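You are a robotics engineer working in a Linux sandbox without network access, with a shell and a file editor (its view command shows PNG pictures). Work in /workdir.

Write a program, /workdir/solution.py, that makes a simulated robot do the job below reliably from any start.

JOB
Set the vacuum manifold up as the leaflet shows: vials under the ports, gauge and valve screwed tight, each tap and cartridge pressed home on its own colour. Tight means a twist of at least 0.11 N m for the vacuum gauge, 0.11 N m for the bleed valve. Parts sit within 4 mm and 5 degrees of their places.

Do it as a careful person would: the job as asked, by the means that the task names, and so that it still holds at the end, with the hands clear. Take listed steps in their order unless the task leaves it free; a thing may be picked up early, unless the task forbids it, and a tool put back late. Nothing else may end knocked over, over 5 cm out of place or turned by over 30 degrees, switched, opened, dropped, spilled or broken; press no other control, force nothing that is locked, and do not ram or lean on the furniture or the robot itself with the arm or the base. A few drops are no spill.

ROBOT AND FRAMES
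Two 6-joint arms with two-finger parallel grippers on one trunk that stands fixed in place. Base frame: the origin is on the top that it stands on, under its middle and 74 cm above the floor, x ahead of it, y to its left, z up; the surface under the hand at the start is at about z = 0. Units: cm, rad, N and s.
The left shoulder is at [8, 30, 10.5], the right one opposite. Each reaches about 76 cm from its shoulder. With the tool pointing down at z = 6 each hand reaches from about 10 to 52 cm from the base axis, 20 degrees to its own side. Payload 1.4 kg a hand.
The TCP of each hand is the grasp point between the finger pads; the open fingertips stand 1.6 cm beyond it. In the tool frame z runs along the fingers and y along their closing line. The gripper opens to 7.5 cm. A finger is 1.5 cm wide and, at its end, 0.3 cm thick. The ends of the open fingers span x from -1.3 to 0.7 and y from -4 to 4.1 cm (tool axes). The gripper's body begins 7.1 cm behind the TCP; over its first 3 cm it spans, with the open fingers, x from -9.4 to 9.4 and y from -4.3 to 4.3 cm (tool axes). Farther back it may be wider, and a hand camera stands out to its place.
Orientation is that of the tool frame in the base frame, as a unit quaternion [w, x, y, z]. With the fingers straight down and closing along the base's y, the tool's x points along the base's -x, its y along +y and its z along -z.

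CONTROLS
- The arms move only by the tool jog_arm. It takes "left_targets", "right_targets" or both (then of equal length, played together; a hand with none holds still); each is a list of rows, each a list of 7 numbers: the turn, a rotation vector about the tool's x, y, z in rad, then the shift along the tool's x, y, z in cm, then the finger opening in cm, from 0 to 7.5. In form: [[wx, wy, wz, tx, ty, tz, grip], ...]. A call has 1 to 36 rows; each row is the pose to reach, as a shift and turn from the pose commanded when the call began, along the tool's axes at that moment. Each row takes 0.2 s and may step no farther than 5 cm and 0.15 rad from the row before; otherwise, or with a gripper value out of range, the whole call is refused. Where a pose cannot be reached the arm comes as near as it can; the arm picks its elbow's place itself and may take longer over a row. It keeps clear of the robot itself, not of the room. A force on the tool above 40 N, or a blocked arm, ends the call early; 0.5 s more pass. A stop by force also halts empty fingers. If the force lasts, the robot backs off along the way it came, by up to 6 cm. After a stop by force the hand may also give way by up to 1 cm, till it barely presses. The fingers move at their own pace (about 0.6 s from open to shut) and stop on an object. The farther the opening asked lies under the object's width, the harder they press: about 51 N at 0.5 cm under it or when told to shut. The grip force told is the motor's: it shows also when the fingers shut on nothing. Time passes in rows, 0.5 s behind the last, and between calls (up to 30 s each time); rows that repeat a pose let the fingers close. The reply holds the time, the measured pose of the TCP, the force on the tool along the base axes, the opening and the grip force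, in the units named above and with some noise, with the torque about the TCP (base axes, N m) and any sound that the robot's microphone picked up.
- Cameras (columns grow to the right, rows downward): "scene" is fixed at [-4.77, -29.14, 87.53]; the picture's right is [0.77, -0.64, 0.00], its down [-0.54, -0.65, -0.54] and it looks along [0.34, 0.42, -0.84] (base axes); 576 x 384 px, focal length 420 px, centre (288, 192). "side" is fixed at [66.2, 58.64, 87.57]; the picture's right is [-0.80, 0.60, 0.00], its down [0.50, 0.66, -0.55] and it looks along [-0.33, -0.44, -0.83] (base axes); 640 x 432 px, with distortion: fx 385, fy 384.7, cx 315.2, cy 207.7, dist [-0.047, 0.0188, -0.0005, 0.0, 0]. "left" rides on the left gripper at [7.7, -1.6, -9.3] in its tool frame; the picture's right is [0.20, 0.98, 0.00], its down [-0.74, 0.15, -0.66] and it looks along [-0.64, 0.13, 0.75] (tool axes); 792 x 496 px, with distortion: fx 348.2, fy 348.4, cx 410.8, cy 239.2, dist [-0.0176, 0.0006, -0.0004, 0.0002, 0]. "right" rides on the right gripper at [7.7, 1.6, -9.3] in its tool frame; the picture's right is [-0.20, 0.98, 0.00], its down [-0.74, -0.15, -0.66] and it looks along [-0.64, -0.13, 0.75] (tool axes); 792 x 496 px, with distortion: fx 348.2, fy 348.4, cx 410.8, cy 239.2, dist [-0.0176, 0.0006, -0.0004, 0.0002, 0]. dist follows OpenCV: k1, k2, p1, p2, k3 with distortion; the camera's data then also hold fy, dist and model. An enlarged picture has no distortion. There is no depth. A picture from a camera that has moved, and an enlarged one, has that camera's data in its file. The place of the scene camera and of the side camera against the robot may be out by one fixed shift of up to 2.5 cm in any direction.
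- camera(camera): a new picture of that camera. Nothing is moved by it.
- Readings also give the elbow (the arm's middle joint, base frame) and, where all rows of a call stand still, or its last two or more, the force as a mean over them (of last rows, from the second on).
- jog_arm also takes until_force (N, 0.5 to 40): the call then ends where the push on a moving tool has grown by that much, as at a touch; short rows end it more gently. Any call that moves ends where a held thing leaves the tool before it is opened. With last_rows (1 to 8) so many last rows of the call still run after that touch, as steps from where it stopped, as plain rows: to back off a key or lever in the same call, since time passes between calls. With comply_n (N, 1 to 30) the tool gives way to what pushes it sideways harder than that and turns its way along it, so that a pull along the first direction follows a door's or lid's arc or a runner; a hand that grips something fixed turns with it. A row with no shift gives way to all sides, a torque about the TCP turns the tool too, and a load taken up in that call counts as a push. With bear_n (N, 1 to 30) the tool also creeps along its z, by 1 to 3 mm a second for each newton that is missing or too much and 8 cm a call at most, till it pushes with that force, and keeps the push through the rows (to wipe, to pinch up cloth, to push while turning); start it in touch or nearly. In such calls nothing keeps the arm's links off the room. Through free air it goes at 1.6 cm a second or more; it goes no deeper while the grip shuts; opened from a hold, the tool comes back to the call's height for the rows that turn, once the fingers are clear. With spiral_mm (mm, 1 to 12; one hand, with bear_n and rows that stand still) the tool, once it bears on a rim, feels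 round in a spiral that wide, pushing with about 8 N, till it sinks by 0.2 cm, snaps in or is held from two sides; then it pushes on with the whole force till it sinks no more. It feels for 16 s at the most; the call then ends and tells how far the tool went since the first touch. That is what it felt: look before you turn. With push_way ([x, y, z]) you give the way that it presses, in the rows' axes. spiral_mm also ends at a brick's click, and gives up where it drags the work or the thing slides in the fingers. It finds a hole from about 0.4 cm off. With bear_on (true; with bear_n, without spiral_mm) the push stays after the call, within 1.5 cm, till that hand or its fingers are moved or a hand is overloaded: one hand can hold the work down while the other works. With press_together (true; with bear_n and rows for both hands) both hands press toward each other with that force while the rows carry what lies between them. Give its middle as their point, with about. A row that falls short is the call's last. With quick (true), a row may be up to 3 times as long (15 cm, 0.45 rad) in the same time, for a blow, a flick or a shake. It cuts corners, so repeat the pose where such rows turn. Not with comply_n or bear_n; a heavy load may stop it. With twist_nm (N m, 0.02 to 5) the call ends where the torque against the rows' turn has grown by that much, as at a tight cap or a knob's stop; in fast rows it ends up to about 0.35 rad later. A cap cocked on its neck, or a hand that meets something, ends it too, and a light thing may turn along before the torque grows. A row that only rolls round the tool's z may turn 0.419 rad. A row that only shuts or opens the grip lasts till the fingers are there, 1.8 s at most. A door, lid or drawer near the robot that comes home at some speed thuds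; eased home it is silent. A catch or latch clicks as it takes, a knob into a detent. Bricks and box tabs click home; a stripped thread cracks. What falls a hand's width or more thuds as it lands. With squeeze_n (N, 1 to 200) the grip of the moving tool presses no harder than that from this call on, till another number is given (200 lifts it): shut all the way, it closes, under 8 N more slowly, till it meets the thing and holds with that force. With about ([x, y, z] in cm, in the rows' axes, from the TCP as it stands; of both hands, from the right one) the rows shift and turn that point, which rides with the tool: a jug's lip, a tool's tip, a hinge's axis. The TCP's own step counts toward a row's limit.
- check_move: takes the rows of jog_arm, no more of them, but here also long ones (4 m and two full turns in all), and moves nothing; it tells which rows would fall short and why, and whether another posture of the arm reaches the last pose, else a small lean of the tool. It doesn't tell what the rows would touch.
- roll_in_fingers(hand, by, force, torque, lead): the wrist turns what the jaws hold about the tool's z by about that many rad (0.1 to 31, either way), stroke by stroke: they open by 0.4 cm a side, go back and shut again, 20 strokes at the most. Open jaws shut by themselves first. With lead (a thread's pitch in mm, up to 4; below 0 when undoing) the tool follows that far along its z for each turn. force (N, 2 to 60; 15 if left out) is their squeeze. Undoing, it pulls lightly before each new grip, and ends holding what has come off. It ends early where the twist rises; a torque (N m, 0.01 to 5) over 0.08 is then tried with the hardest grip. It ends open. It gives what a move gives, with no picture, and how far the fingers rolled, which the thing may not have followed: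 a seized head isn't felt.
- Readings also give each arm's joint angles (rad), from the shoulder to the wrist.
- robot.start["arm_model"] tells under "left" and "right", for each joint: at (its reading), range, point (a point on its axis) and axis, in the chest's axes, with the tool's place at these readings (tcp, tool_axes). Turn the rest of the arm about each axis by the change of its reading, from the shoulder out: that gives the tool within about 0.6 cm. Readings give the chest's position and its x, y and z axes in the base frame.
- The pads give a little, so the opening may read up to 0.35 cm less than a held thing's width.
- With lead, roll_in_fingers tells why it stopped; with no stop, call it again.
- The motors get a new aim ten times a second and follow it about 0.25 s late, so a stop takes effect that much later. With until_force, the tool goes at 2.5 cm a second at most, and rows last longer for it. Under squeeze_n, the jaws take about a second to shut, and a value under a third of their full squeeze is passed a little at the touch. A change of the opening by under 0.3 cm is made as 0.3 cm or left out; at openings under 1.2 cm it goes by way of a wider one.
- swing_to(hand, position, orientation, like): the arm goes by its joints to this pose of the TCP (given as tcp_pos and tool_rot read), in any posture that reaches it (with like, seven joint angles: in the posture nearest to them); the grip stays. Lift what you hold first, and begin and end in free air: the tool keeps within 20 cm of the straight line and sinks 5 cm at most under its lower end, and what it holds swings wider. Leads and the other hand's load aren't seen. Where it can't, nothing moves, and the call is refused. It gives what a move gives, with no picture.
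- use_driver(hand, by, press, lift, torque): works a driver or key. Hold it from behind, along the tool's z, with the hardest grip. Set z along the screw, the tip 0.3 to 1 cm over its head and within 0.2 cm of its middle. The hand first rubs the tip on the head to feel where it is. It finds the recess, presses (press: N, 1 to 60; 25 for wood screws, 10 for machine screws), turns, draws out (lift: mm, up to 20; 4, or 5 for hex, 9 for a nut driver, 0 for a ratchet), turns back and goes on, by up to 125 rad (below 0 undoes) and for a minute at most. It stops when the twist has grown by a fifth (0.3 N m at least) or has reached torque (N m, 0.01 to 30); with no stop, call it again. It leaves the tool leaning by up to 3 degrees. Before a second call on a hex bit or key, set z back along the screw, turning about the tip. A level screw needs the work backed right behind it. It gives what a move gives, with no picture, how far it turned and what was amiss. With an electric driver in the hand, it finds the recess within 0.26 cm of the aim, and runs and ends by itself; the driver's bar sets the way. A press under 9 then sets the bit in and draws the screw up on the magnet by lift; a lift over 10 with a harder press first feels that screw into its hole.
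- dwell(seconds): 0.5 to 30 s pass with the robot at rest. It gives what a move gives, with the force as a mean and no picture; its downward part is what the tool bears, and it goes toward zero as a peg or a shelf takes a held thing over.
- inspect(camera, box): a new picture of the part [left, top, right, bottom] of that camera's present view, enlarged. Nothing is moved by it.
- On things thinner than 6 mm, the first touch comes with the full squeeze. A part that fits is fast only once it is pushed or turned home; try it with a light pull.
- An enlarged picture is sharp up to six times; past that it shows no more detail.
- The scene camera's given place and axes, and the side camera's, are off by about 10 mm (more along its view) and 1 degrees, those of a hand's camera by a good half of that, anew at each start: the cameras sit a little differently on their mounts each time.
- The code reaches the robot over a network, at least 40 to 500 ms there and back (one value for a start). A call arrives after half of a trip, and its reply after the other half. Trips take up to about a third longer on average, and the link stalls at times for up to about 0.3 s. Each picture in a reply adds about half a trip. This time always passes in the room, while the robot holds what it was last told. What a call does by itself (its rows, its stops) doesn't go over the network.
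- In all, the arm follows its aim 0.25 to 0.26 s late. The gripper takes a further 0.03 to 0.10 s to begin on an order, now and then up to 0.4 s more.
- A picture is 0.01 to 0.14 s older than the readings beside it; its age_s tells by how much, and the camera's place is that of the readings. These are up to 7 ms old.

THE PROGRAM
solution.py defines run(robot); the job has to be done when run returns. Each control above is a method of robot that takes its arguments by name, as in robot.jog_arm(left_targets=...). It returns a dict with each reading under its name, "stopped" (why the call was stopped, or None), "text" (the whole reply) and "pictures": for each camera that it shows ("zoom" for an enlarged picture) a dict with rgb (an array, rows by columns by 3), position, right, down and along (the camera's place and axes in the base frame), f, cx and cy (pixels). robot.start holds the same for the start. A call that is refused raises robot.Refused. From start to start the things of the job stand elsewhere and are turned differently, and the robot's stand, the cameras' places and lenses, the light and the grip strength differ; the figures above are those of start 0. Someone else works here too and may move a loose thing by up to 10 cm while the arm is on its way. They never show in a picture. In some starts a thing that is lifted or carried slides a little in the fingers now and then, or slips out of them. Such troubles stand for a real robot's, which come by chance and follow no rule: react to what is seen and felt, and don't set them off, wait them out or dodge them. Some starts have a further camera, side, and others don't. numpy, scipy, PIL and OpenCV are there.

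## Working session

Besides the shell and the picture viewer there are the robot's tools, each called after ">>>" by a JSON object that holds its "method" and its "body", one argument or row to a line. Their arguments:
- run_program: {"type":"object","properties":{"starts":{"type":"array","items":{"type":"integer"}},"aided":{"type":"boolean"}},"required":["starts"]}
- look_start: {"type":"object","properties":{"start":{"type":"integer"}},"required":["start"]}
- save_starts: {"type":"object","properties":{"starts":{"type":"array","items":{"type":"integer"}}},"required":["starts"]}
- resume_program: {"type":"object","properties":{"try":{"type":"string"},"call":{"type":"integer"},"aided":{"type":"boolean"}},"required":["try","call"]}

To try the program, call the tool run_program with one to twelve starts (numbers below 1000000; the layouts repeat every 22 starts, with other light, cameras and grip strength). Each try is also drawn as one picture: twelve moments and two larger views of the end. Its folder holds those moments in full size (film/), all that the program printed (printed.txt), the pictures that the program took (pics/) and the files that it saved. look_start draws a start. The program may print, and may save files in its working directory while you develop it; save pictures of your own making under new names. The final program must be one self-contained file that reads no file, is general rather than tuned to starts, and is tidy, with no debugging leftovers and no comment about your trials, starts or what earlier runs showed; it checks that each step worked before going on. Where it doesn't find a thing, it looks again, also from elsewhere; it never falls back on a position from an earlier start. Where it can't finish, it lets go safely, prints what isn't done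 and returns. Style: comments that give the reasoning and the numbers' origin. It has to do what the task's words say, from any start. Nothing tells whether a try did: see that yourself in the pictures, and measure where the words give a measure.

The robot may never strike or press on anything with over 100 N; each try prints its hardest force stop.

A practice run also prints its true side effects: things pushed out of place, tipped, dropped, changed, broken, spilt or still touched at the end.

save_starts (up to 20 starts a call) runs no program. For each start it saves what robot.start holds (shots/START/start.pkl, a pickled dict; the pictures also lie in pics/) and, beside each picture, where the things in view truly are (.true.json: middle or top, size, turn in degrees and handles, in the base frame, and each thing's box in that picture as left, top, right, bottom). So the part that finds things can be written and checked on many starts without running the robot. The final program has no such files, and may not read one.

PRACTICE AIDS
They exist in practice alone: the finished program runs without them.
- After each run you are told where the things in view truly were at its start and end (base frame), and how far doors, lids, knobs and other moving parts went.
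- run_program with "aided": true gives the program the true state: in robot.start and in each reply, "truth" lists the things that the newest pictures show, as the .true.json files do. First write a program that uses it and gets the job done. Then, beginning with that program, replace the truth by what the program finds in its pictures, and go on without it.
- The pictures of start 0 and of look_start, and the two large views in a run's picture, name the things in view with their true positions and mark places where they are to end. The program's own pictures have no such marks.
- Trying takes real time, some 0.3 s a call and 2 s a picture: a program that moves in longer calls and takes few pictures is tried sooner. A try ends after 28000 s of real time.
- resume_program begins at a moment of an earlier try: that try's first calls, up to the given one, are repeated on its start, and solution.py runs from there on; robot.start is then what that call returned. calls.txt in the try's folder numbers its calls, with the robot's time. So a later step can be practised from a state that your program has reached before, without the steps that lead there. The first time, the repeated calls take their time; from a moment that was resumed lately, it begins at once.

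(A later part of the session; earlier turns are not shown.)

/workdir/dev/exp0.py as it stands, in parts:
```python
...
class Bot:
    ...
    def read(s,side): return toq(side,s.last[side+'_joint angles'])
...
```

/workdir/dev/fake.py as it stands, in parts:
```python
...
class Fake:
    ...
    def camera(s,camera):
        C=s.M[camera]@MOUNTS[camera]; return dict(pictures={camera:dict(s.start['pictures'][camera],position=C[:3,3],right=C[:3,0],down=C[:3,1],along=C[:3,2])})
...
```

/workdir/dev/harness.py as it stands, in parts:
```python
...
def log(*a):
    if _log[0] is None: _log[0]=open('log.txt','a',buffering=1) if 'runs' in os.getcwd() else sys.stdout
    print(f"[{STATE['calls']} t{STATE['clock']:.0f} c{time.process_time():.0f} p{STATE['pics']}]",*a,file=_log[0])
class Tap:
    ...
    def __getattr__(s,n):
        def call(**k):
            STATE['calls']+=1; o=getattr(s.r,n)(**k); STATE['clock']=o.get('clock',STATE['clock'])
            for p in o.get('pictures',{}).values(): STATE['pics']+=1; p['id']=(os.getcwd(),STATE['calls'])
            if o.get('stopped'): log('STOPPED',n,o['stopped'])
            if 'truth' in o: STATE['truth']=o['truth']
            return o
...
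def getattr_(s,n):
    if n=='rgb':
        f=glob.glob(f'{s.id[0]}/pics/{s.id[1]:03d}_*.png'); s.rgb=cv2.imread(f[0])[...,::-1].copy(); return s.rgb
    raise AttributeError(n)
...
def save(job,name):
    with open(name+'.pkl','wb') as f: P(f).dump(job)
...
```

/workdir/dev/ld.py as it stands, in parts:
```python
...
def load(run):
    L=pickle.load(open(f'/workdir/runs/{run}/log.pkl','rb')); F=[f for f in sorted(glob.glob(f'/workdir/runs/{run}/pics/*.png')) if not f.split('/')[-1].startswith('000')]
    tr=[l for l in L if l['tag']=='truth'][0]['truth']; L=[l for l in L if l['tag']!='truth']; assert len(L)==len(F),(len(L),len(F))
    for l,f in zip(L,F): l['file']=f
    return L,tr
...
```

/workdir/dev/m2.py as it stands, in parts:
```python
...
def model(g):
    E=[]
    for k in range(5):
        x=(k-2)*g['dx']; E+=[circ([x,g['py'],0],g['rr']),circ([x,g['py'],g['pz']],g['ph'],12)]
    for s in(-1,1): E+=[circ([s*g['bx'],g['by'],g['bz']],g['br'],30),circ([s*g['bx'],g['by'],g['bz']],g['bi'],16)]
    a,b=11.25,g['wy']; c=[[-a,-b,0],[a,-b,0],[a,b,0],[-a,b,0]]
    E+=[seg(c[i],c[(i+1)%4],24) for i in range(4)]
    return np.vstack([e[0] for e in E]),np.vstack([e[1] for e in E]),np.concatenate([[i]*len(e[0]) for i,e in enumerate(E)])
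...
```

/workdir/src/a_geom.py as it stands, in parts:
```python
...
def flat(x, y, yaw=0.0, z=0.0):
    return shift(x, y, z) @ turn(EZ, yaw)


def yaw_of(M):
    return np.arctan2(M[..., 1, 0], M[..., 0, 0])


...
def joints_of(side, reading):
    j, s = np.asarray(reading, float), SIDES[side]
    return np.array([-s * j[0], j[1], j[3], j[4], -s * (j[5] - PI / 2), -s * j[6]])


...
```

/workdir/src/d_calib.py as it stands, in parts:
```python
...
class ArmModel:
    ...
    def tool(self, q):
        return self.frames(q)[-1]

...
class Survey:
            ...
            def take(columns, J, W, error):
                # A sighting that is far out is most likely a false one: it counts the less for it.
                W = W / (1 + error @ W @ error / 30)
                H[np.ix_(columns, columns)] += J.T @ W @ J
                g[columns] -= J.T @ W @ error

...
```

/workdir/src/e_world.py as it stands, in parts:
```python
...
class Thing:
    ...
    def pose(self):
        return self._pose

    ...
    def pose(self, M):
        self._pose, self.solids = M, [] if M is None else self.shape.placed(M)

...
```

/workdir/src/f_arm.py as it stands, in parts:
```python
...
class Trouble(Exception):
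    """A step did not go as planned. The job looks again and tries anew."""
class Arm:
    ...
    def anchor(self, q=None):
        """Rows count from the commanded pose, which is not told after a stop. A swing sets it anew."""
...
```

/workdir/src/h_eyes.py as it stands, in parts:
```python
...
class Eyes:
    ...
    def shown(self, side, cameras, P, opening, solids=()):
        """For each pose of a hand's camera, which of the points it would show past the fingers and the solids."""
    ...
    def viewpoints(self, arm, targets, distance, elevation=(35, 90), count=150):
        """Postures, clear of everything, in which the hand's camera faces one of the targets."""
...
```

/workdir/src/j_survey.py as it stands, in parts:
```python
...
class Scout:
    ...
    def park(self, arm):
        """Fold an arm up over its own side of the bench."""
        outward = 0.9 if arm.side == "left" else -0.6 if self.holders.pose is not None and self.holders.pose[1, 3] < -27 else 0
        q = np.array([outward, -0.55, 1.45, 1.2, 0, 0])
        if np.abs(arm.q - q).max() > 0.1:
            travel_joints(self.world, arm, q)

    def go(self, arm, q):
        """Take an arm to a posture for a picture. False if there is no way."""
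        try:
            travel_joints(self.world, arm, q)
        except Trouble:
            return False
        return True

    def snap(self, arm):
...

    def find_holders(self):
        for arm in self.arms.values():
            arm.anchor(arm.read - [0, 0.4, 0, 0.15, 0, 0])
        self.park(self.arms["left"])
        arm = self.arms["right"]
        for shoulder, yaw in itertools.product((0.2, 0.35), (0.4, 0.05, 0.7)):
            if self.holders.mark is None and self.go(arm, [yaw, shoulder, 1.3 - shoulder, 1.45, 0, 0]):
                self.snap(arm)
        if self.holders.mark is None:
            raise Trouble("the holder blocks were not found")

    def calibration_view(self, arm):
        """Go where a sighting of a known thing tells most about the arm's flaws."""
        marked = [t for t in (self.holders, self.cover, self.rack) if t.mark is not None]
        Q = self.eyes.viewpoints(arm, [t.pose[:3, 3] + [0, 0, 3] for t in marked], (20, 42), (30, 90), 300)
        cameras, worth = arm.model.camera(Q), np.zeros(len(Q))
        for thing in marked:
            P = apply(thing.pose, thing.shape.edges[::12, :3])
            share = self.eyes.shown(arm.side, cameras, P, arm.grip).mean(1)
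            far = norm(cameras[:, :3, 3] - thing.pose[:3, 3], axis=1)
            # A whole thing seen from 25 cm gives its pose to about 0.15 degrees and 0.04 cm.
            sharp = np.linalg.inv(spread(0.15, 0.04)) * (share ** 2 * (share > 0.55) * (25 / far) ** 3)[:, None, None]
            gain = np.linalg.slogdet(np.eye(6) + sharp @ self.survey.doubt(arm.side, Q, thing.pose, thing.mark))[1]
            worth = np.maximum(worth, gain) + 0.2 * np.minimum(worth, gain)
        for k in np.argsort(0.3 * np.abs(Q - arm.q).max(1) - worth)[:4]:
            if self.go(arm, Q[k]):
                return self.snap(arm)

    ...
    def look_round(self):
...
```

View /workdir/start0/pics/000_scene.png

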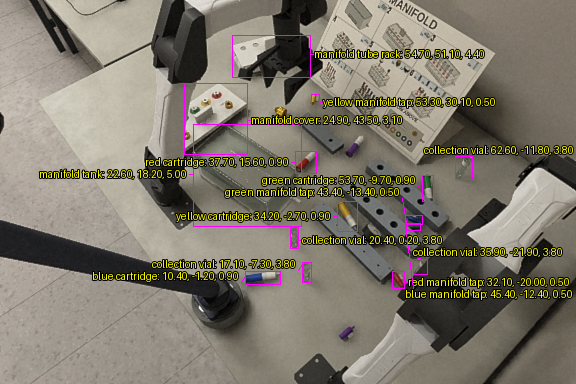

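View /workdir/start0/pics/000_side.png

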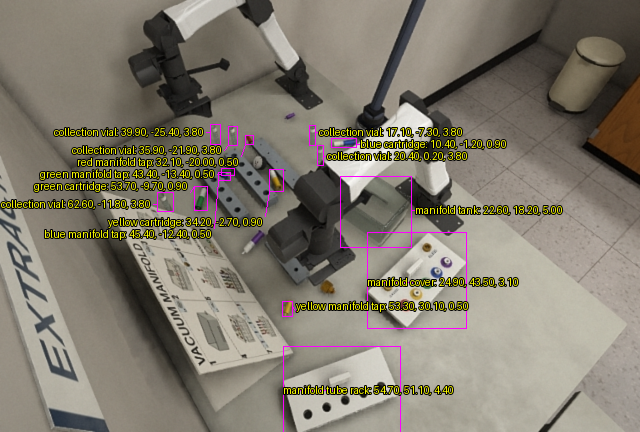

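```bash
cd /workdir/dev; cat > /tmp/a.py <<'E'
import sys,pickle,json,glob; sys.path[:0]=['/workdir/src','/workdir/dev']
from a_geom import *
np.set_printoptions(precision=2,suppress=True,linewidth=190)
for n in range(22):
    s=pickle.load(open(f'/workdir/shots/{n}/start.pkl','rb'))
    print(n,np.array(s['left_tcp_pos']),np.array(s['right_tcp_pos']),joints_of('right',s['right_joint angles']))
E
python /tmp/a.py; cat /workdir/dev/ld.py; cat /workdir/dev/p1.py; cat /workdir/solution.py | head -50; ls /workdir/shots/0 /workdir/shots/0/pics
```

```text
0 [39.79 29.47 12.87] [ 39.78 -29.41  12.21] [ 0.01  0.44  1.3   1.42 -0.01  0.01]
1 [39.81 29.4  10.97] [ 39.8  -29.45  12.22] [ 0.01  0.45  1.28  1.43 -0.01  0.01]
2 [39.82 29.47 11.45] [ 18.64 -62.98  11.75] [-1.09  0.39  1.39  1.36  0.01 -1.07]
3 [39.76 29.49 11.45] [ 18.64 -62.94  11.71] [-1.09  0.39  1.39  1.36  0.01 -1.07]
4 [39.72 29.47 11.42] [ 39.76 -29.56  12.16] [ 0.01  0.45  1.29  1.42 -0.01  0.01]
5 [39.76 29.4  11.42] [ 39.8  -29.46  12.21] [ 0.01  0.45  1.28  1.43 -0.01  0.01]
6 [39.76 29.45 11.77] [ 15.69 -53.83  12.41] [-1.03  0.03  1.8   1.32  0.01 -1.02]
7 [39.8  29.44 11.51] [ 39.81 -29.5   12.18] [ 0.01  0.45  1.28  1.43 -0.01  0.01]
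8 [39.77 29.44 11.33] [ 39.85 -29.47  12.14] [ 0.01  0.45  1.29  1.42 -0.01  0.01]
9 [39.75 29.49 11.46] [ 39.81 -29.49  12.17] [ 0.01  0.45  1.28  1.42 -0.01  0.02]
10 [39.78 29.46 11.56] [ 39.76 -29.5   12.3 ] [ 0.01  0.45  1.28  1.43 -0.01  0.01]
11 [39.87 29.46 12.42] [ 39.73 -29.48  11.57] [ 0.01  0.44  1.33  1.39 -0.01  0.01]
12 [39.85 29.45 11.81] [ 39.75 -29.43  12.47] [ 0.01  0.45  1.28  1.43 -0.01  0.01]
13 [39.78 29.42 11.49] [ 39.76 -29.39  12.23] [ 0.01  0.45  1.28  1.43 -0.01  0.01]
14 [39.81 29.47 10.51] [ 39.76 -29.37  12.19] [ 0.01  0.45  1.28  1.43 -0.01  0.01]
15 [39.76 29.47 11.72] [ 39.78 -29.48  12.44] [ 0.01  0.45  1.28  1.43 -0.01  0.02]
16 [39.74 29.4  11.4 ] [ 39.85 -29.46  12.18] [ 0.01  0.45  1.28  1.43 -0.01  0.02]
17 [39.81 29.42 11.57] [ 39.89 -29.47  12.35] [ 0.01  0.45  1.28  1.42 -0.01  0.01]
18 [39.71 29.4  11.46] [ 39.84 -29.46  12.2 ] [ 0.01  0.45  1.28  1.43 -0.01  0.01]
19 [39.76 29.45 12.26] [ 18.65 -62.97  11.08] [-1.09  0.39  1.42  1.34  0.01 -1.07]
20 [39.74 29.45 11.24] [ 39.88 -29.52  12.18] [ 0.01  0.45  1.28  1.42 -0.01  0.01]
21 [39.71 29.5  11.6 ] [ 39.81 -29.44  12.17] [ 0.01  0.45  1.28  1.43 -0.01  0.02]
import pickle,glob,cv2,numpy as np
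def load(run):
    L=pickle.load(open(f'/workdir/runs/{run}/log.pkl','rb')); F=[f for f in sorted(glob.glob(f'/workdir/runs/{run}/pics/*.png')) if not f.split('/')[-1].startswith('000')]
    tr=[l for l in L if l['tag']=='truth'][0]['truth']; L=[l for l in L if l['tag']!='truth']; assert len(L)==len(F),(len(L),len(F))
    for l,f in zip(L,F): l['file']=f
    return L,tr
def pic(l): return dict(l['pic'],rgb=cv2.imread(l['file'])[...,::-1].copy())
RUNS=[f'006_start{s}' for s in (0,2,7,10,13,19)]
from dv import *
import inspect
SS=pickle.load(open('S4.pkl','rb'))
def defaults(f): return {k:v.default for k,v in inspect.signature(f).parameters.items() if v.default is not inspect._empty}
def pics(run,tag,zoom=True):
    L,tr=load(run); S=SS['006'+run[3:]][0]; return [S.update(P_(l)) for l in L if l['tag']==tag and l['zoom']==zoom],tr
def coarse(p,k=4):
    q=Picture(dict(rgb=cv2.resize(p.rgb,None,fx=1/k,fy=1/k,interpolation=cv2.INTER_AREA),f=p.f/k,fy=p.fy/k,cx=(p.centre[0]+.5)/k-.5,cy=(p.centre[1]+.5)/k-.5,dist=p.dist,right=EX,down=EY,along=EZ,position=[0,0,0]),p.balance); q.pose=p.pose; return q
def locate(sh,ps,P,mid,axes):
    cs=[coarse(p) for p in ps]; best=None
    for a in axes:
        M=frame(a,[.3,.5,.1],P)@shift(0,0,-mid); M=slide(sh,M,cs[0],14)[0]
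        f=fit(sh,M,cs,spread(15,.8),(10,8,6,4,3,2))
        if best is None or f.score>best.score: best=f
    return best.pose
def each(sh,ps,M):
    out=[]
    for p in ps:
        f=fit(sh,slide(sh,M,p,20)[0],[p],spread(1,.15),(10,6,4,3),mean=M)
        if f.score>.35: out.append([[p],f.pose,spread(.7,.12),M])
    return out
LY=[[np.cos(a),np.sin(a),0] for a in np.arange(12)*PI/6]
if __name__=='__main__':
    ims=[]
    for name,mk,items,mid in(('valve',valve_shape,[('007_start0',(43.3,31.7,1.3)),('007_start7',(50.5,19.5,1.3)),('007_start10',(32.3,38.2,1.3))],2),('gauge',gauge_shape,[('007_start7',(60.6,-23.5,2.5)),('007_start10',(47,39,2.5))],2.5),('cart',lambda **g:cartridge_shape(COLOURS['red'],**g),[('007_start0',(37.7,15.6,.9)),('007_start10',(36.5,26,.9))],3.7)):
        g=defaults(cartridge_shape if name=='cart' else mk); V=[]
        for run,P in items:
            ps,tr=pics(run,name); M=locate(mk(**g),ps,P,mid,[EZ] if name=='gauge' else LY); print(name,run,M[:3,2],M[:3,3]); V+=each(mk(**g),ps,M)
        K=[k for k in g if k!='top' or name!='cart']
        g=tune(mk,g,V,K,3,8,verbose=False); g=tune(mk,g,V,K,3,4); ims+=[draw(v[0][0],[(mk(**g),v[1])],400) for v in V[::len(V)//4+1]][:4]
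    sheet(ims,4)
import sys; sys.path.insert(0,'/workdir/dev')
from exp0 import Bot,lookq
from dv import *
import os
def run(robot):
    n=int(os.getcwd().split('start')[-1]); S,marks,_=pickle.load(open('/workdir/dev/S4.pkl','rb'))[f'006_start{n}']; tr=load(f'006_start{n}')[1]
    b=Bot(robot); rng=np.random.default_rng(3); rec=[]
    HOME={'left':np.array([0.9,-0.2,1.4,1.1,0,0]),'right':np.array([0,-0.5,1.5,1.1,0,0])}
    def note(tag,r=None):
        r=r or b.last; rec.append(dict(tag=tag,cmd=b.q['left'].copy(),**{k:v for k,v in r.items() if k not in('pictures','truth')}))
    def zoom(side,tag,P,w):
        p=Picture(b.shot(side,tag)['pictures'][side]); p.side=side; S.update(p); u=p.project(P); w=max(66,w*p.f/norm(p.pose[:3,3]-P)); h=w*496/792
        u=np.clip(u,[w,h],[792-w,496-h]); b.shot(side,tag,[u[0]-w,u[1]-h,u[0]+w,u[1]+h])
    try:
        for s in HOME: b.goto(s,HOME[s])
        b.log.append(dict(tag='truth',truth=tr)); A=S.arms['left']
        if n==19:
            c=marks['b'].pose[:3,3]; q0=lookq('left',marks['c'].pose[:3,3]+[0,0,3],rng,(24,26),(50,60)); b.goto('left',q0)
            for j in range(6):
                for k in [1,2,3,4,5,6,7,8,7,6,5,4,3,2,1,0,-1,-2,-3]:
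                    q=q0.copy(); q[j]+=k*(.005 if j<2 else .008); b.play('left',[q]); note(f'step{j}')
                    if j in(0,4) : b.shot('left',f'step{j}')
                b.play('left',[q0]); note('back')
            for k in range(3): note('dwell',robot.dwell(seconds=3))
        elif n==2:
            down=pose(rot(EY*PI),[35,45,6]); b.grip['left']=0
            for name,R in(('down',np.eye(4)),('out',turn(EY,-.7)),('side',turn(EZ,1.2)@turn(EY,-.7))):
                T=lambda z:A.solve(shift(35,45,z)@R@pose(rot(EY*PI)))[0]
                b.goto('left',T(15),zmin=5); b.play('left',[T(z) for z in np.arange(13,3,-2)])
                for z in np.arange(3,-4,-.25):
                    b.play('left',[T(z)]*2); note(name)
                    if b.last['stopped'] or norm(b.last['left_wrist_force'])>28: break
                b.play('left',[T(zz) for zz in np.arange(z,4,.5)]); note('up')
                b.play('left',[T(z) for z in np.arange(4,15,2)])
            T=lambda z:A.solve(shift(35,45,z)@pose(rot(EY*PI)))[0]; b.goto('left',T(15),zmin=5); b.play('left',[T(z) for z in np.arange(13,2.9,-2)]); note('pre')
            row=lambda z:[0,0,0,0,0,z,0]
            note('until',robot.jog_arm(left_targets=[row(z) for z in(1,2,3,4)],until_force=5)); note('hold',robot.jog_arm(left_targets=[row(0)]*3)); note('back3',robot.jog_arm(left_targets=[row(-1),row(-2),row(-2)]))
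            note('bear',robot.jog_arm(left_targets=[row(0)]*20,bear_n=20)); note('hold',robot.jog_arm(left_targets=[row(0)]*3)); note('back3',robot.jog_arm(left_targets=[row(-1),row(-2),row(-2)]))
            note('spiral',robot.jog_arm(left_targets=[row(0)]*5,bear_n=20,spiral_mm=3)); note('hold',robot.jog_arm(left_targets=[row(0)]*3)); note('back3',robot.jog_arm(left_targets=[row(-2),row(-4),row(-4)]))
        else:
            G={0:dict(valve=(43.3,31.7,1),gauge=(35.4,-10,2),cart=(37.7,15.6,.9),leaf1=(60,7,6),leaf2=(60,20,6),leaf3=(60,32,6)),7:dict(valve=(50.5,19.5,1),gauge=(60.6,-23.5,2),cart=(20.5,-5,.9)),10:dict(valve=(32.3,38.2,1),gauge=(47,39,2),cart=(36.5,26,.9)),13:{}}[n]
            G['tank']=tr['manifold tank']['centre']; G['vial']=[t['centre'] for k,t in tr.items() if 'vial' in k][0]
            for side in SIDES:
                jobs=[]
                for name,P in G.items():
                    if (P[1]>0)!=(side=='left') and name!='tank': continue
                    for k in range(1 if 'leaf' in name else 6 if name!='tank' else 4):
                        q=lookq(side,P,rng,(26,32) if 'leaf' in name else (28,42) if name=='tank' else (20,40),(25,35) if 'leaf' in name else (12,25) if k%3==0 else (30,85),az=(-.2,.2) if 'leaf' in name else None)
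                        if q is not None: jobs.append((q,name,np.array(P,float)))
                while jobs:
/workdir/shots/0:
pics
start.pkl

/workdir/shots/0/pics:
000_left.json
000_left.png
000_left.true.json
000_right.json
000_right.png
000_right.true.json
000_scene.json
000_scene.png
000_scene.true.json
000_side.json
000_side.png
000_side.true.json
```

```bash
cd /workdir; cat > solution.py <<'E'
import sys; sys.path[:0]=['/workdir/dev']
from harness import *
from j_survey import *
def run(robot):
    S=Scout(Tap(robot))
    try:
        S.look_round()
    except Exception: log(traceback.format_exc())
    for t in S.world.things.values(): log(t.name,None if t.pose is None else (t.pose[:3,3],np.degrees(yaw_of(t.pose)).round(1)))
    for s,a in S.arms.items(): log(s,len(S.survey.sightings[s]),len(S.survey.finger_sightings[s]),a.bias,a.model.x[36:42])
    save(S,'survey')
E
```

```text
(no output)
```

>>> {"method": "run_program", "body": {
  "starts": [0,2,11]
}}

```text
start 0: the program ran to its end; ended at 153 s after 65 calls; force stops 0; side effects: none; picture: runs/008_start0/film.png
truly, at the start (base frame, cm): manifold tank middle [22.6, 18.2, 5.0], turned -78.0 degrees; manifold tube rack middle [54.7, 51.1, 4.4], turned 161.0 degrees; manifold cover middle [24.9, 43.5, 3.1], turned -174.0 degrees; collection vial middle [35.9, -21.9, 3.8], turned 60.0 degrees; collection vial middle [20.4, 0.2, 3.8], turned 103.0 degrees; collection vial middle [39.9, -25.4, 3.8], turned 139.0 degrees; collection vial middle [17.1, -7.3, 3.8], turned -107.0 degrees; collection vial middle [62.6, -11.8, 3.8], turned -118.0 degrees; red manifold tap middle [32.1, -20.0, 0.5], turned -14.0 degrees; red cartridge middle [37.7, 15.6, 0.9], turned 11.0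 degrees; yellow manifold tap middle [53.3, 30.1, 0.5], turned -54.0 degrees; yellow cartridge middle [34.2, -2.7, 0.9], turned -105.0 degrees; green manifold tap middle [43.4, -13.4, 0.5], turned 52.0 degrees; green cartridge middle [53.7, -9.7, 0.9], turned -133.0 degrees; blue manifold tap middle [45.4, -12.4, 0.5], turned 24.0 degrees; blue cartridge middle [10.4, -1.2, 0.9], turned -31.0 degrees
truly, at the end (base frame, cm): manifold tank middle [22.6, 18.2, 5.0], turned -78.0 degrees; manifold tube rack middle [54.7, 51.1, 4.4], turned 161.0 degrees; manifold cover middle [24.9, 43.5, 3.1], turned -174.0 degrees; collection vial middle [35.9, -21.9, 3.8], turned 60.0 degrees; collection vial middle [20.4, 0.2, 3.8], turned 103.0 degrees; collection vial middle [39.9, -25.4, 3.8], turned 139.0 degrees; collection vial middle [17.1, -7.3, 3.8], turned -107.0 degrees; collection vial middle [62.6, -11.8, 3.8], turned -118.0 degrees; red manifold tap middle [32.1, -20.0, 0.5], turned -14.0 degrees; red cartridge middle [37.7, 15.6, 0.9], turned 11.0 degrees; yellow manifold tap middle [53.3, 30.1, 0.5], turned -54.0 degrees; yellow cartridge middle [34.2, -2.7, 0.9], turned -105.0 degrees; green manifold tap middle [43.4, -13.4, 0.5], turned 52.0 degrees; green cartridge middle [53.7, -9.7, 0.9], turned -133.0 degrees; blue manifold tap middle [45.4, -12.4, 0.5], turned 24.0 degrees; blue cartridge middle [10.4, -1.2, 0.9], turned -31.0 degrees

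start 2: the program ran to its end; ended at 31 s after 15 calls; force stops 0; side effects: none; picture: runs/008_start2/film.png
truly, at the start (base frame, cm): manifold tank middle [19.9, -5.7, 5.0], turned 179.0 degrees; manifold tube rack middle [45.4, 17.2, 4.4], turned -80.0 degrees; manifold cover middle [24.1, 13.9, 3.1], turned 145.0 degrees; collection vial middle [39.2, -6.5, 3.8], turned 50.0 degrees; collection vial middle [31.4, -56.2, 3.8], turned 179.0 degrees; collection vial middle [61.1, -43.2, 3.8], turned 104.0 degrees; collection vial middle [40.8, -48.9, 3.8], turned 151.0 degrees; collection vial middle [24.2, -37.7, 3.8], turned -95.0 degrees; red cartridge middle [17.8, -28.4, 0.9], turned 139.0 degrees; yellow manifold tap middle [32.7, -18.5, 0.5], turned -122.0 degrees; yellow cartridge middle [34.9, -40.7, 0.9], turned -113.0 degrees; green manifold tap middle [36.8, -9.2, 0.5], turned 92.0 degrees; green cartridge middle [19.9, -32.3, 0.9], turned 41.0 degrees; blue manifold tap middle [16.2, -41.7, 0.5], turned 57.0 degrees; blue cartridge middle [34.2, -26.5, 0.9], turned -78.0 degrees; purple manifold tap middle [26.7, -43.2, 0.5], turned 157.0 degrees
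truly, at the end (base frame, cm): manifold tank middle [19.9, -5.7, 5.0], turned 179.0 degrees; manifold tube rack middle [45.4, 17.2, 4.4], turned -80.0 degrees; manifold cover middle [24.1, 13.9, 3.1], turned 145.0 degrees; collection vial middle [39.2, -6.5, 3.8], turned 50.0 degrees; collection vial middle [31.4, -56.2, 3.8], turned 179.0 degrees; collection vial middle [61.1, -43.2, 3.8], turned 104.0 degrees; collection vial middle [40.8, -48.9, 3.8], turned 151.0 degrees; collection vial middle [24.2, -37.7, 3.8], turned -95.0 degrees; red cartridge middle [17.8, -28.4, 0.9], turned 139.0 degrees; yellow manifold tap middle [32.7, -18.5, 0.5], turned -122.0 degrees; yellow cartridge middle [34.9, -40.7, 0.9], turned -113.0 degrees; green manifold tap middle [36.8, -9.2, 0.5], turned 92.0 degrees; green cartridge middle [19.9, -32.3, 0.9], turned 41.0 degrees; blue cartridge middle [34.2, -26.5, 0.9], turned -78.0 degrees; purple cartridge middle [22.7, -21.0, 0.9], turned -89.0 degrees; vacuum gauge middle [41.3, -22.9, 1.7], turned -169.0 degrees

start 11: the program ran to its end; ended at 182 s after 67 calls; force stops 0; side effects: none; picture: runs/008_start11/film.png
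truly, at the start (base frame, cm): manifold tank middle [20.5, 22.4, 5.0], turned 93.0 degrees; manifold tube rack middle [44.3, 49.1, 4.4], turned -90.0 degrees; manifold cover middle [14.5, 50.9, 3.1], turned 164.0 degrees; collection vial middle [34.9, -17.9, 3.8], turned -77.0 degrees; collection vial middle [39.3, 5.0, 3.8], turned -12.0 degrees; collection vial middle [63.0, -11.4, 3.8], turned -122.0 degrees; collection vial middle [33.6, -29.2, 3.8], turned 7.0 degrees; collection vial middle [52.4, 18.2, 3.8], turned -116.0 degrees; red manifold tap middle [43.8, -14.2, 0.5], turned -106.0 degrees; red cartridge middle [42.4, 21.5, 0.9], turned 74.0 degrees; yellow manifold tap middle [30.7, -23.4, 0.5], turned 179.0 degrees; yellow cartridge middle [26.2, -11.4, 0.9], turned 54.0 degrees; green manifold tap middle [59.0, -27.0, 0.5], turned -60.0 degrees; green cartridge middle [38.1, 13.6, 0.9], turned -6.0 degrees; blue manifold tap middle [43.5, 9.1, 0.5], turned 97.0 degrees; blue cartridge middle [43.0, -24.8, 0.9], turned -46.0 degrees
truly, at the end (base frame, cm): manifold tank middle [20.5, 22.4, 5.0], turned 93.0 degrees; manifold tube rack middle [44.3, 49.1, 4.4], turned -90.0 degrees; manifold cover middle [14.5, 50.9, 3.1], turned 164.0 degrees; collection vial middle [34.9, -17.9, 3.8], turned -77.0 degrees; collection vial middle [39.3, 5.0, 3.8], turned -12.0 degrees; collection vial middle [63.0, -11.4, 3.8], turned -122.0 degrees; collection vial middle [52.4, 18.2, 3.8], turned -116.0 degrees; red manifold tap middle [43.8, -14.2, 0.5], turned -106.0 degrees; red cartridge middle [42.4, 21.5, 0.9], turned 74.0 degrees; yellow manifold tap middle [30.7, -23.4, 0.5], turned 179.0 degrees; yellow cartridge middle [26.2, -11.4, 0.9], turned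 54.0 degrees; green cartridge middle [38.1, 13.6, 0.9], turned -6.0 degrees; blue manifold tap middle [43.5, 9.1, 0.5], turned 97.0 degrees; blue cartridge middle [43.0, -24.8, 0.9], turned -46.0 degrees; purple manifold tap middle [44.5, -19.2, 0.5], turned -164.0 degrees; purple cartridge middle [54.0, -16.0, 0.9], turned -106.0 degrees
```

```bash
cd /workdir/runs; for s in 0 2 11; do echo == $s; cat 008_start$s/log.txt; done; ls 008_start2/pics; head -20 008_start0/calls.txt | cut -c1-200
```

```text
== 0
[65 t153 c6 p28] holders (array([40.04, -7.38,  0.  ]), np.float64(-0.3))
[65 t153 c6 p28] leaflet None
[65 t153 c6 p28] rack (array([55.59, 50.71,  0.  ]), np.float64(161.0))
[65 t153 c6 p28] cover (array([25.87, 43.35, -0.01]), np.float64(-174.6))
[65 t153 c6 p28] walls (array([40.04, -7.38,  0.  ]), np.float64(-0.3))
[65 t153 c6 p28] unseen (array([0., 0., 0.]), np.float64(0.0))
[65 t153 c6 p28] left 18 5 [ 0.01  0.01  0.   -0.    0.01  0.  ] [-0.01 -0.    0.    0.54  0.41 -0.39]
[65 t153 c6 p28] right 13 5 [-0.01  0.01  0.   -0.   -0.   -0.  ] [ 0.    0.   -0.01  0.32  0.26 -1.22]
== 2
[15 t30 c2 p6] Traceback (most recent call last):
  File "solution.py", line 7, in run
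    S.look_round()
    ~~~~~~~~~~~~^^
  File "/workdir/src/j_survey.py", line 159, in look_round
    self.find_holders()
    ~~~~~~~~~~~~~~~~~^^
  File "/workdir/src/j_survey.py", line 110, in find_holders
    raise Trouble("the holder blocks were not found")
f_arm.Trouble: the holder blocks were not found

[15 t30 c2 p6] holders None
[15 t30 c2 p6] leaflet None
[15 t30 c2 p6] rack None
[15 t30 c2 p6] cover (array([23.81, 13.89,  0.  ]), np.float64(145.5))
[15 t30 c2 p6] walls None
[15 t30 c2 p6] unseen (array([0., 0., 0.]), np.float64(0.0))
[15 t30 c2 p6] left 0 0 [-0.    0.01 -0.   -0.    0.01  0.  ] [0. 0. 0. 0. 0. 0.]
[15 t30 c2 p6] right 1 5 [ 0.   -0.   -0.    0.    0.01  0.  ] [ 0.   -0.01 -0.02 -0.76  0.27  0.31]
== 11
[67 t182 c7 p28] holders (array([38.61, -6.27, -0.  ]), np.float64(1.0))
[67 t182 c7 p28] leaflet None
[67 t182 c7 p28] rack (array([42.36, 49.84, -0.  ]), np.float64(-89.5))
[67 t182 c7 p28] cover (array([12.68, 51.21,  0.01]), np.float64(165.2))
[67 t182 c7 p28] walls (array([38.61, -6.27, -0.  ]), np.float64(1.0))
[67 t182 c7 p28] unseen (array([0., 0., 0.]), np.float64(0.0))
[67 t182 c7 p28] left 18 5 [ 0.    0.01  0.   -0.    0.    0.  ] [-0.01 -0.   -0.    0.4   0.08 -0.69]
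[67 t182 c7 p28] right 13 5 [ 0.01  0.01 -0.    0.    0.01  0.  ] [ 0.    0.   -0.    0.27 -0.31  0.77]
000_left.json
000_left.png
000_right.json
000_right.png
000_scene.json
000_scene.png
000_side.json
000_side.png
007_right.json
007_right.png
009_right.json
009_right.png
012_right.json
012_right.png
014_right.json
014_right.png
017_right.json
017_right.png
019_right.json
019_right.png
1 1.1 s swing_to
2 2.2 s swing_to
3 5.5 s jog_arm
4 7.9 s jog_arm
5 8.0 s camera
6 14.1 s jog_arm
7 14.2 s camera
8 22.1 s jog_arm
9 23.2 s jog_arm
10 23.3 s camera
11 26.1 s jog_arm
12 26.2 s camera
13 29.4 s jog_arm
14 29.5 s camera
15 32.8 s jog_arm
16 32.8 s camera
17 36.0 s jog_arm
18 36.1 s camera
19 38.2 s jog_arm
20 38.2 s camera
```

```bash
cd /workdir; python - <<'E'
import re
s=open('dev/harness.py').read()
s=s.replace("p['id']=(os.getcwd(),STATE['calls'])","p['id']=(os.getcwd(),STATE['pics'])")
s=s.replace("""f=glob.glob(f'{s.id[0]}/pics/{s.id[1]:03d}_*.png'); s.rgb=cv2.imread(f[0])[...,::-1].copy(); return s.rgb""",
"""f=sorted((x for x in glob.glob(f'{s.id[0]}/pics/*.png') if not x.split('/')[-1].startswith('000')),key=lambda x:int(x.split('/')[-1].split('_')[0])); s.rgb=cv2.imread(f[s.id[1]-1])[...,::-1].copy(); return s.rgb""")
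open('dev/harness.py','w').write(s)
E
rm -f v/*.png; python - <<'E'
import cv2,glob,numpy as np
F=sorted(glob.glob('/workdir/runs/008_start2/pics/0[01][1-9]_right.png'))
ims=[cv2.resize(cv2.imread(f),None,fx=.6,fy=.6,interpolation=cv2.INTER_AREA) for f in F]
cv2.imwrite('/workdir/v/a.png',np.vstack([np.hstack(ims[:3]),np.hstack(ims[3:6])]))
E
```

```text
(no output)
```

View /workdir/v/a.png

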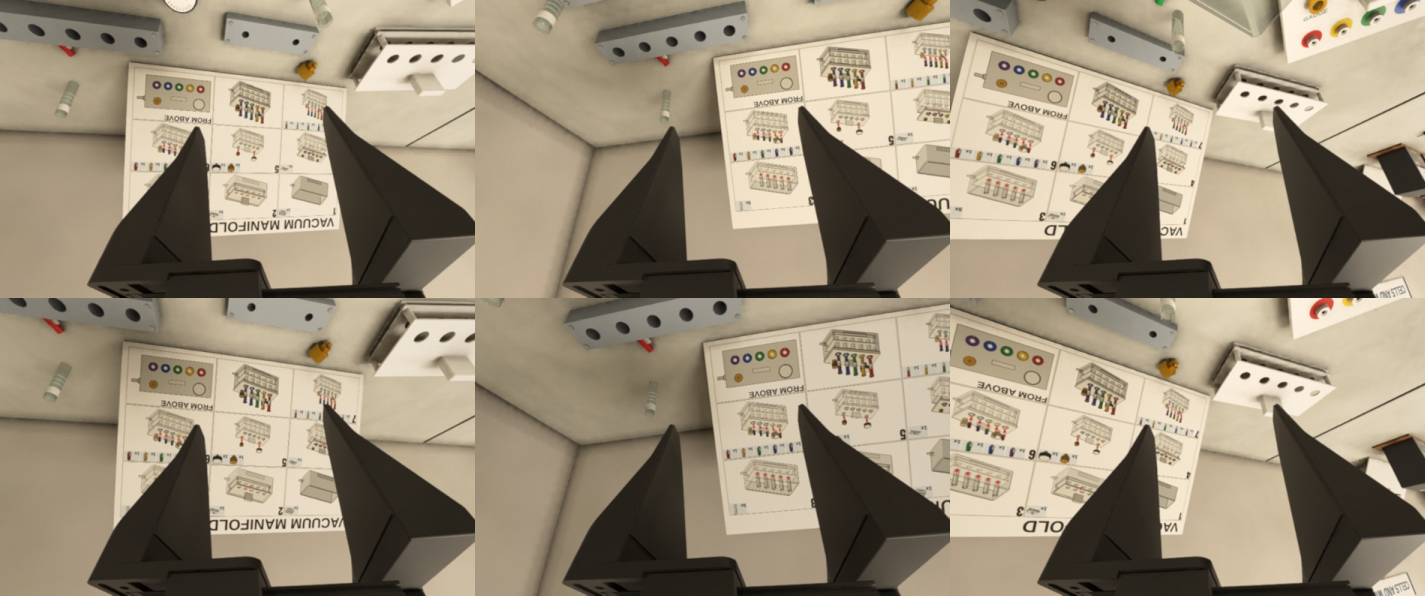

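```bash
cd /workdir; python - <<'E'
s=open('src/j_survey.py').read()
a=s.index("    def find_holders"); b=s.index("    def calibration_view")
s=s[:a]+'''    def find_holders(self):
        """The right hand starts beside them. Till they are found, it keeps to the room that it started in."""
        arm = self.arms["right"]
        beside = arm.tool[1, 3]
        self.walls.pose = flat(40, beside + 27)
        for each in self.arms.values():
            each.anchor(each.read - [0, 0.4, 0, 0.15, 0, 0])
        self.park(self.arms["left"])
        patch = np.array(list(itertools.product(np.linspace(-11, 11, 5), np.linspace(-13, 26, 7), [2])))
        for off in (24, 24, 10, 38, 24, 0):
            P = patch + [40, beside + off, 0]
            Q = self.eyes.viewpoints(arm, P.mean(0), (28, 40), (50, 90))
            worth = self.eyes.shown(arm.side, arm.model.camera(Q), P, arm.grip).mean(1) + RANDOM.uniform(0, 0.2, len(Q))
            if any(self.go(arm, q) for q in Q[np.argsort(-worth)[:4]]):
                self.snap(arm)
            if self.holders.mark is not None:
                return
        raise Trouble("the holder blocks were not found")

'''+s[b:]
open('src/j_survey.py','w').write(s)
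s=open('solution.py').read()
s=s.replace("        S.look_round()\n","        S.look_round()\n        S.fixed=[S.eyes.take(c) for c in ('scene','side')]\n")
open('solution.py','w').write(s)
E
cd dev; python fake.py
```

```text
[('left', array([-0.01,  0.45,  1.26,  1.44,  0.01, -0.01])), ('right', array([ 0.01,  0.44,  1.3 ,  1.42, -0.01,  0.01]))]
[63 t126 c2 p28] 28 [array([19.26, 47.23, 37.29]), array([ 27.  , -29.82,  37.49])] [28.87 -0.93 27.01]
[('left', array([-0.01,  0.44,  1.33,  1.38,  0.01, -0.01])), ('right', array([-1.09,  0.39,  1.39,  1.36,  0.01, -1.07]))]
[126 t135 c4 p56] 28 [array([17.9 , 46.59, 36.87]), array([ 23.33, -42.46,  38.21])] [ 28.17 -35.61  23.77]
```

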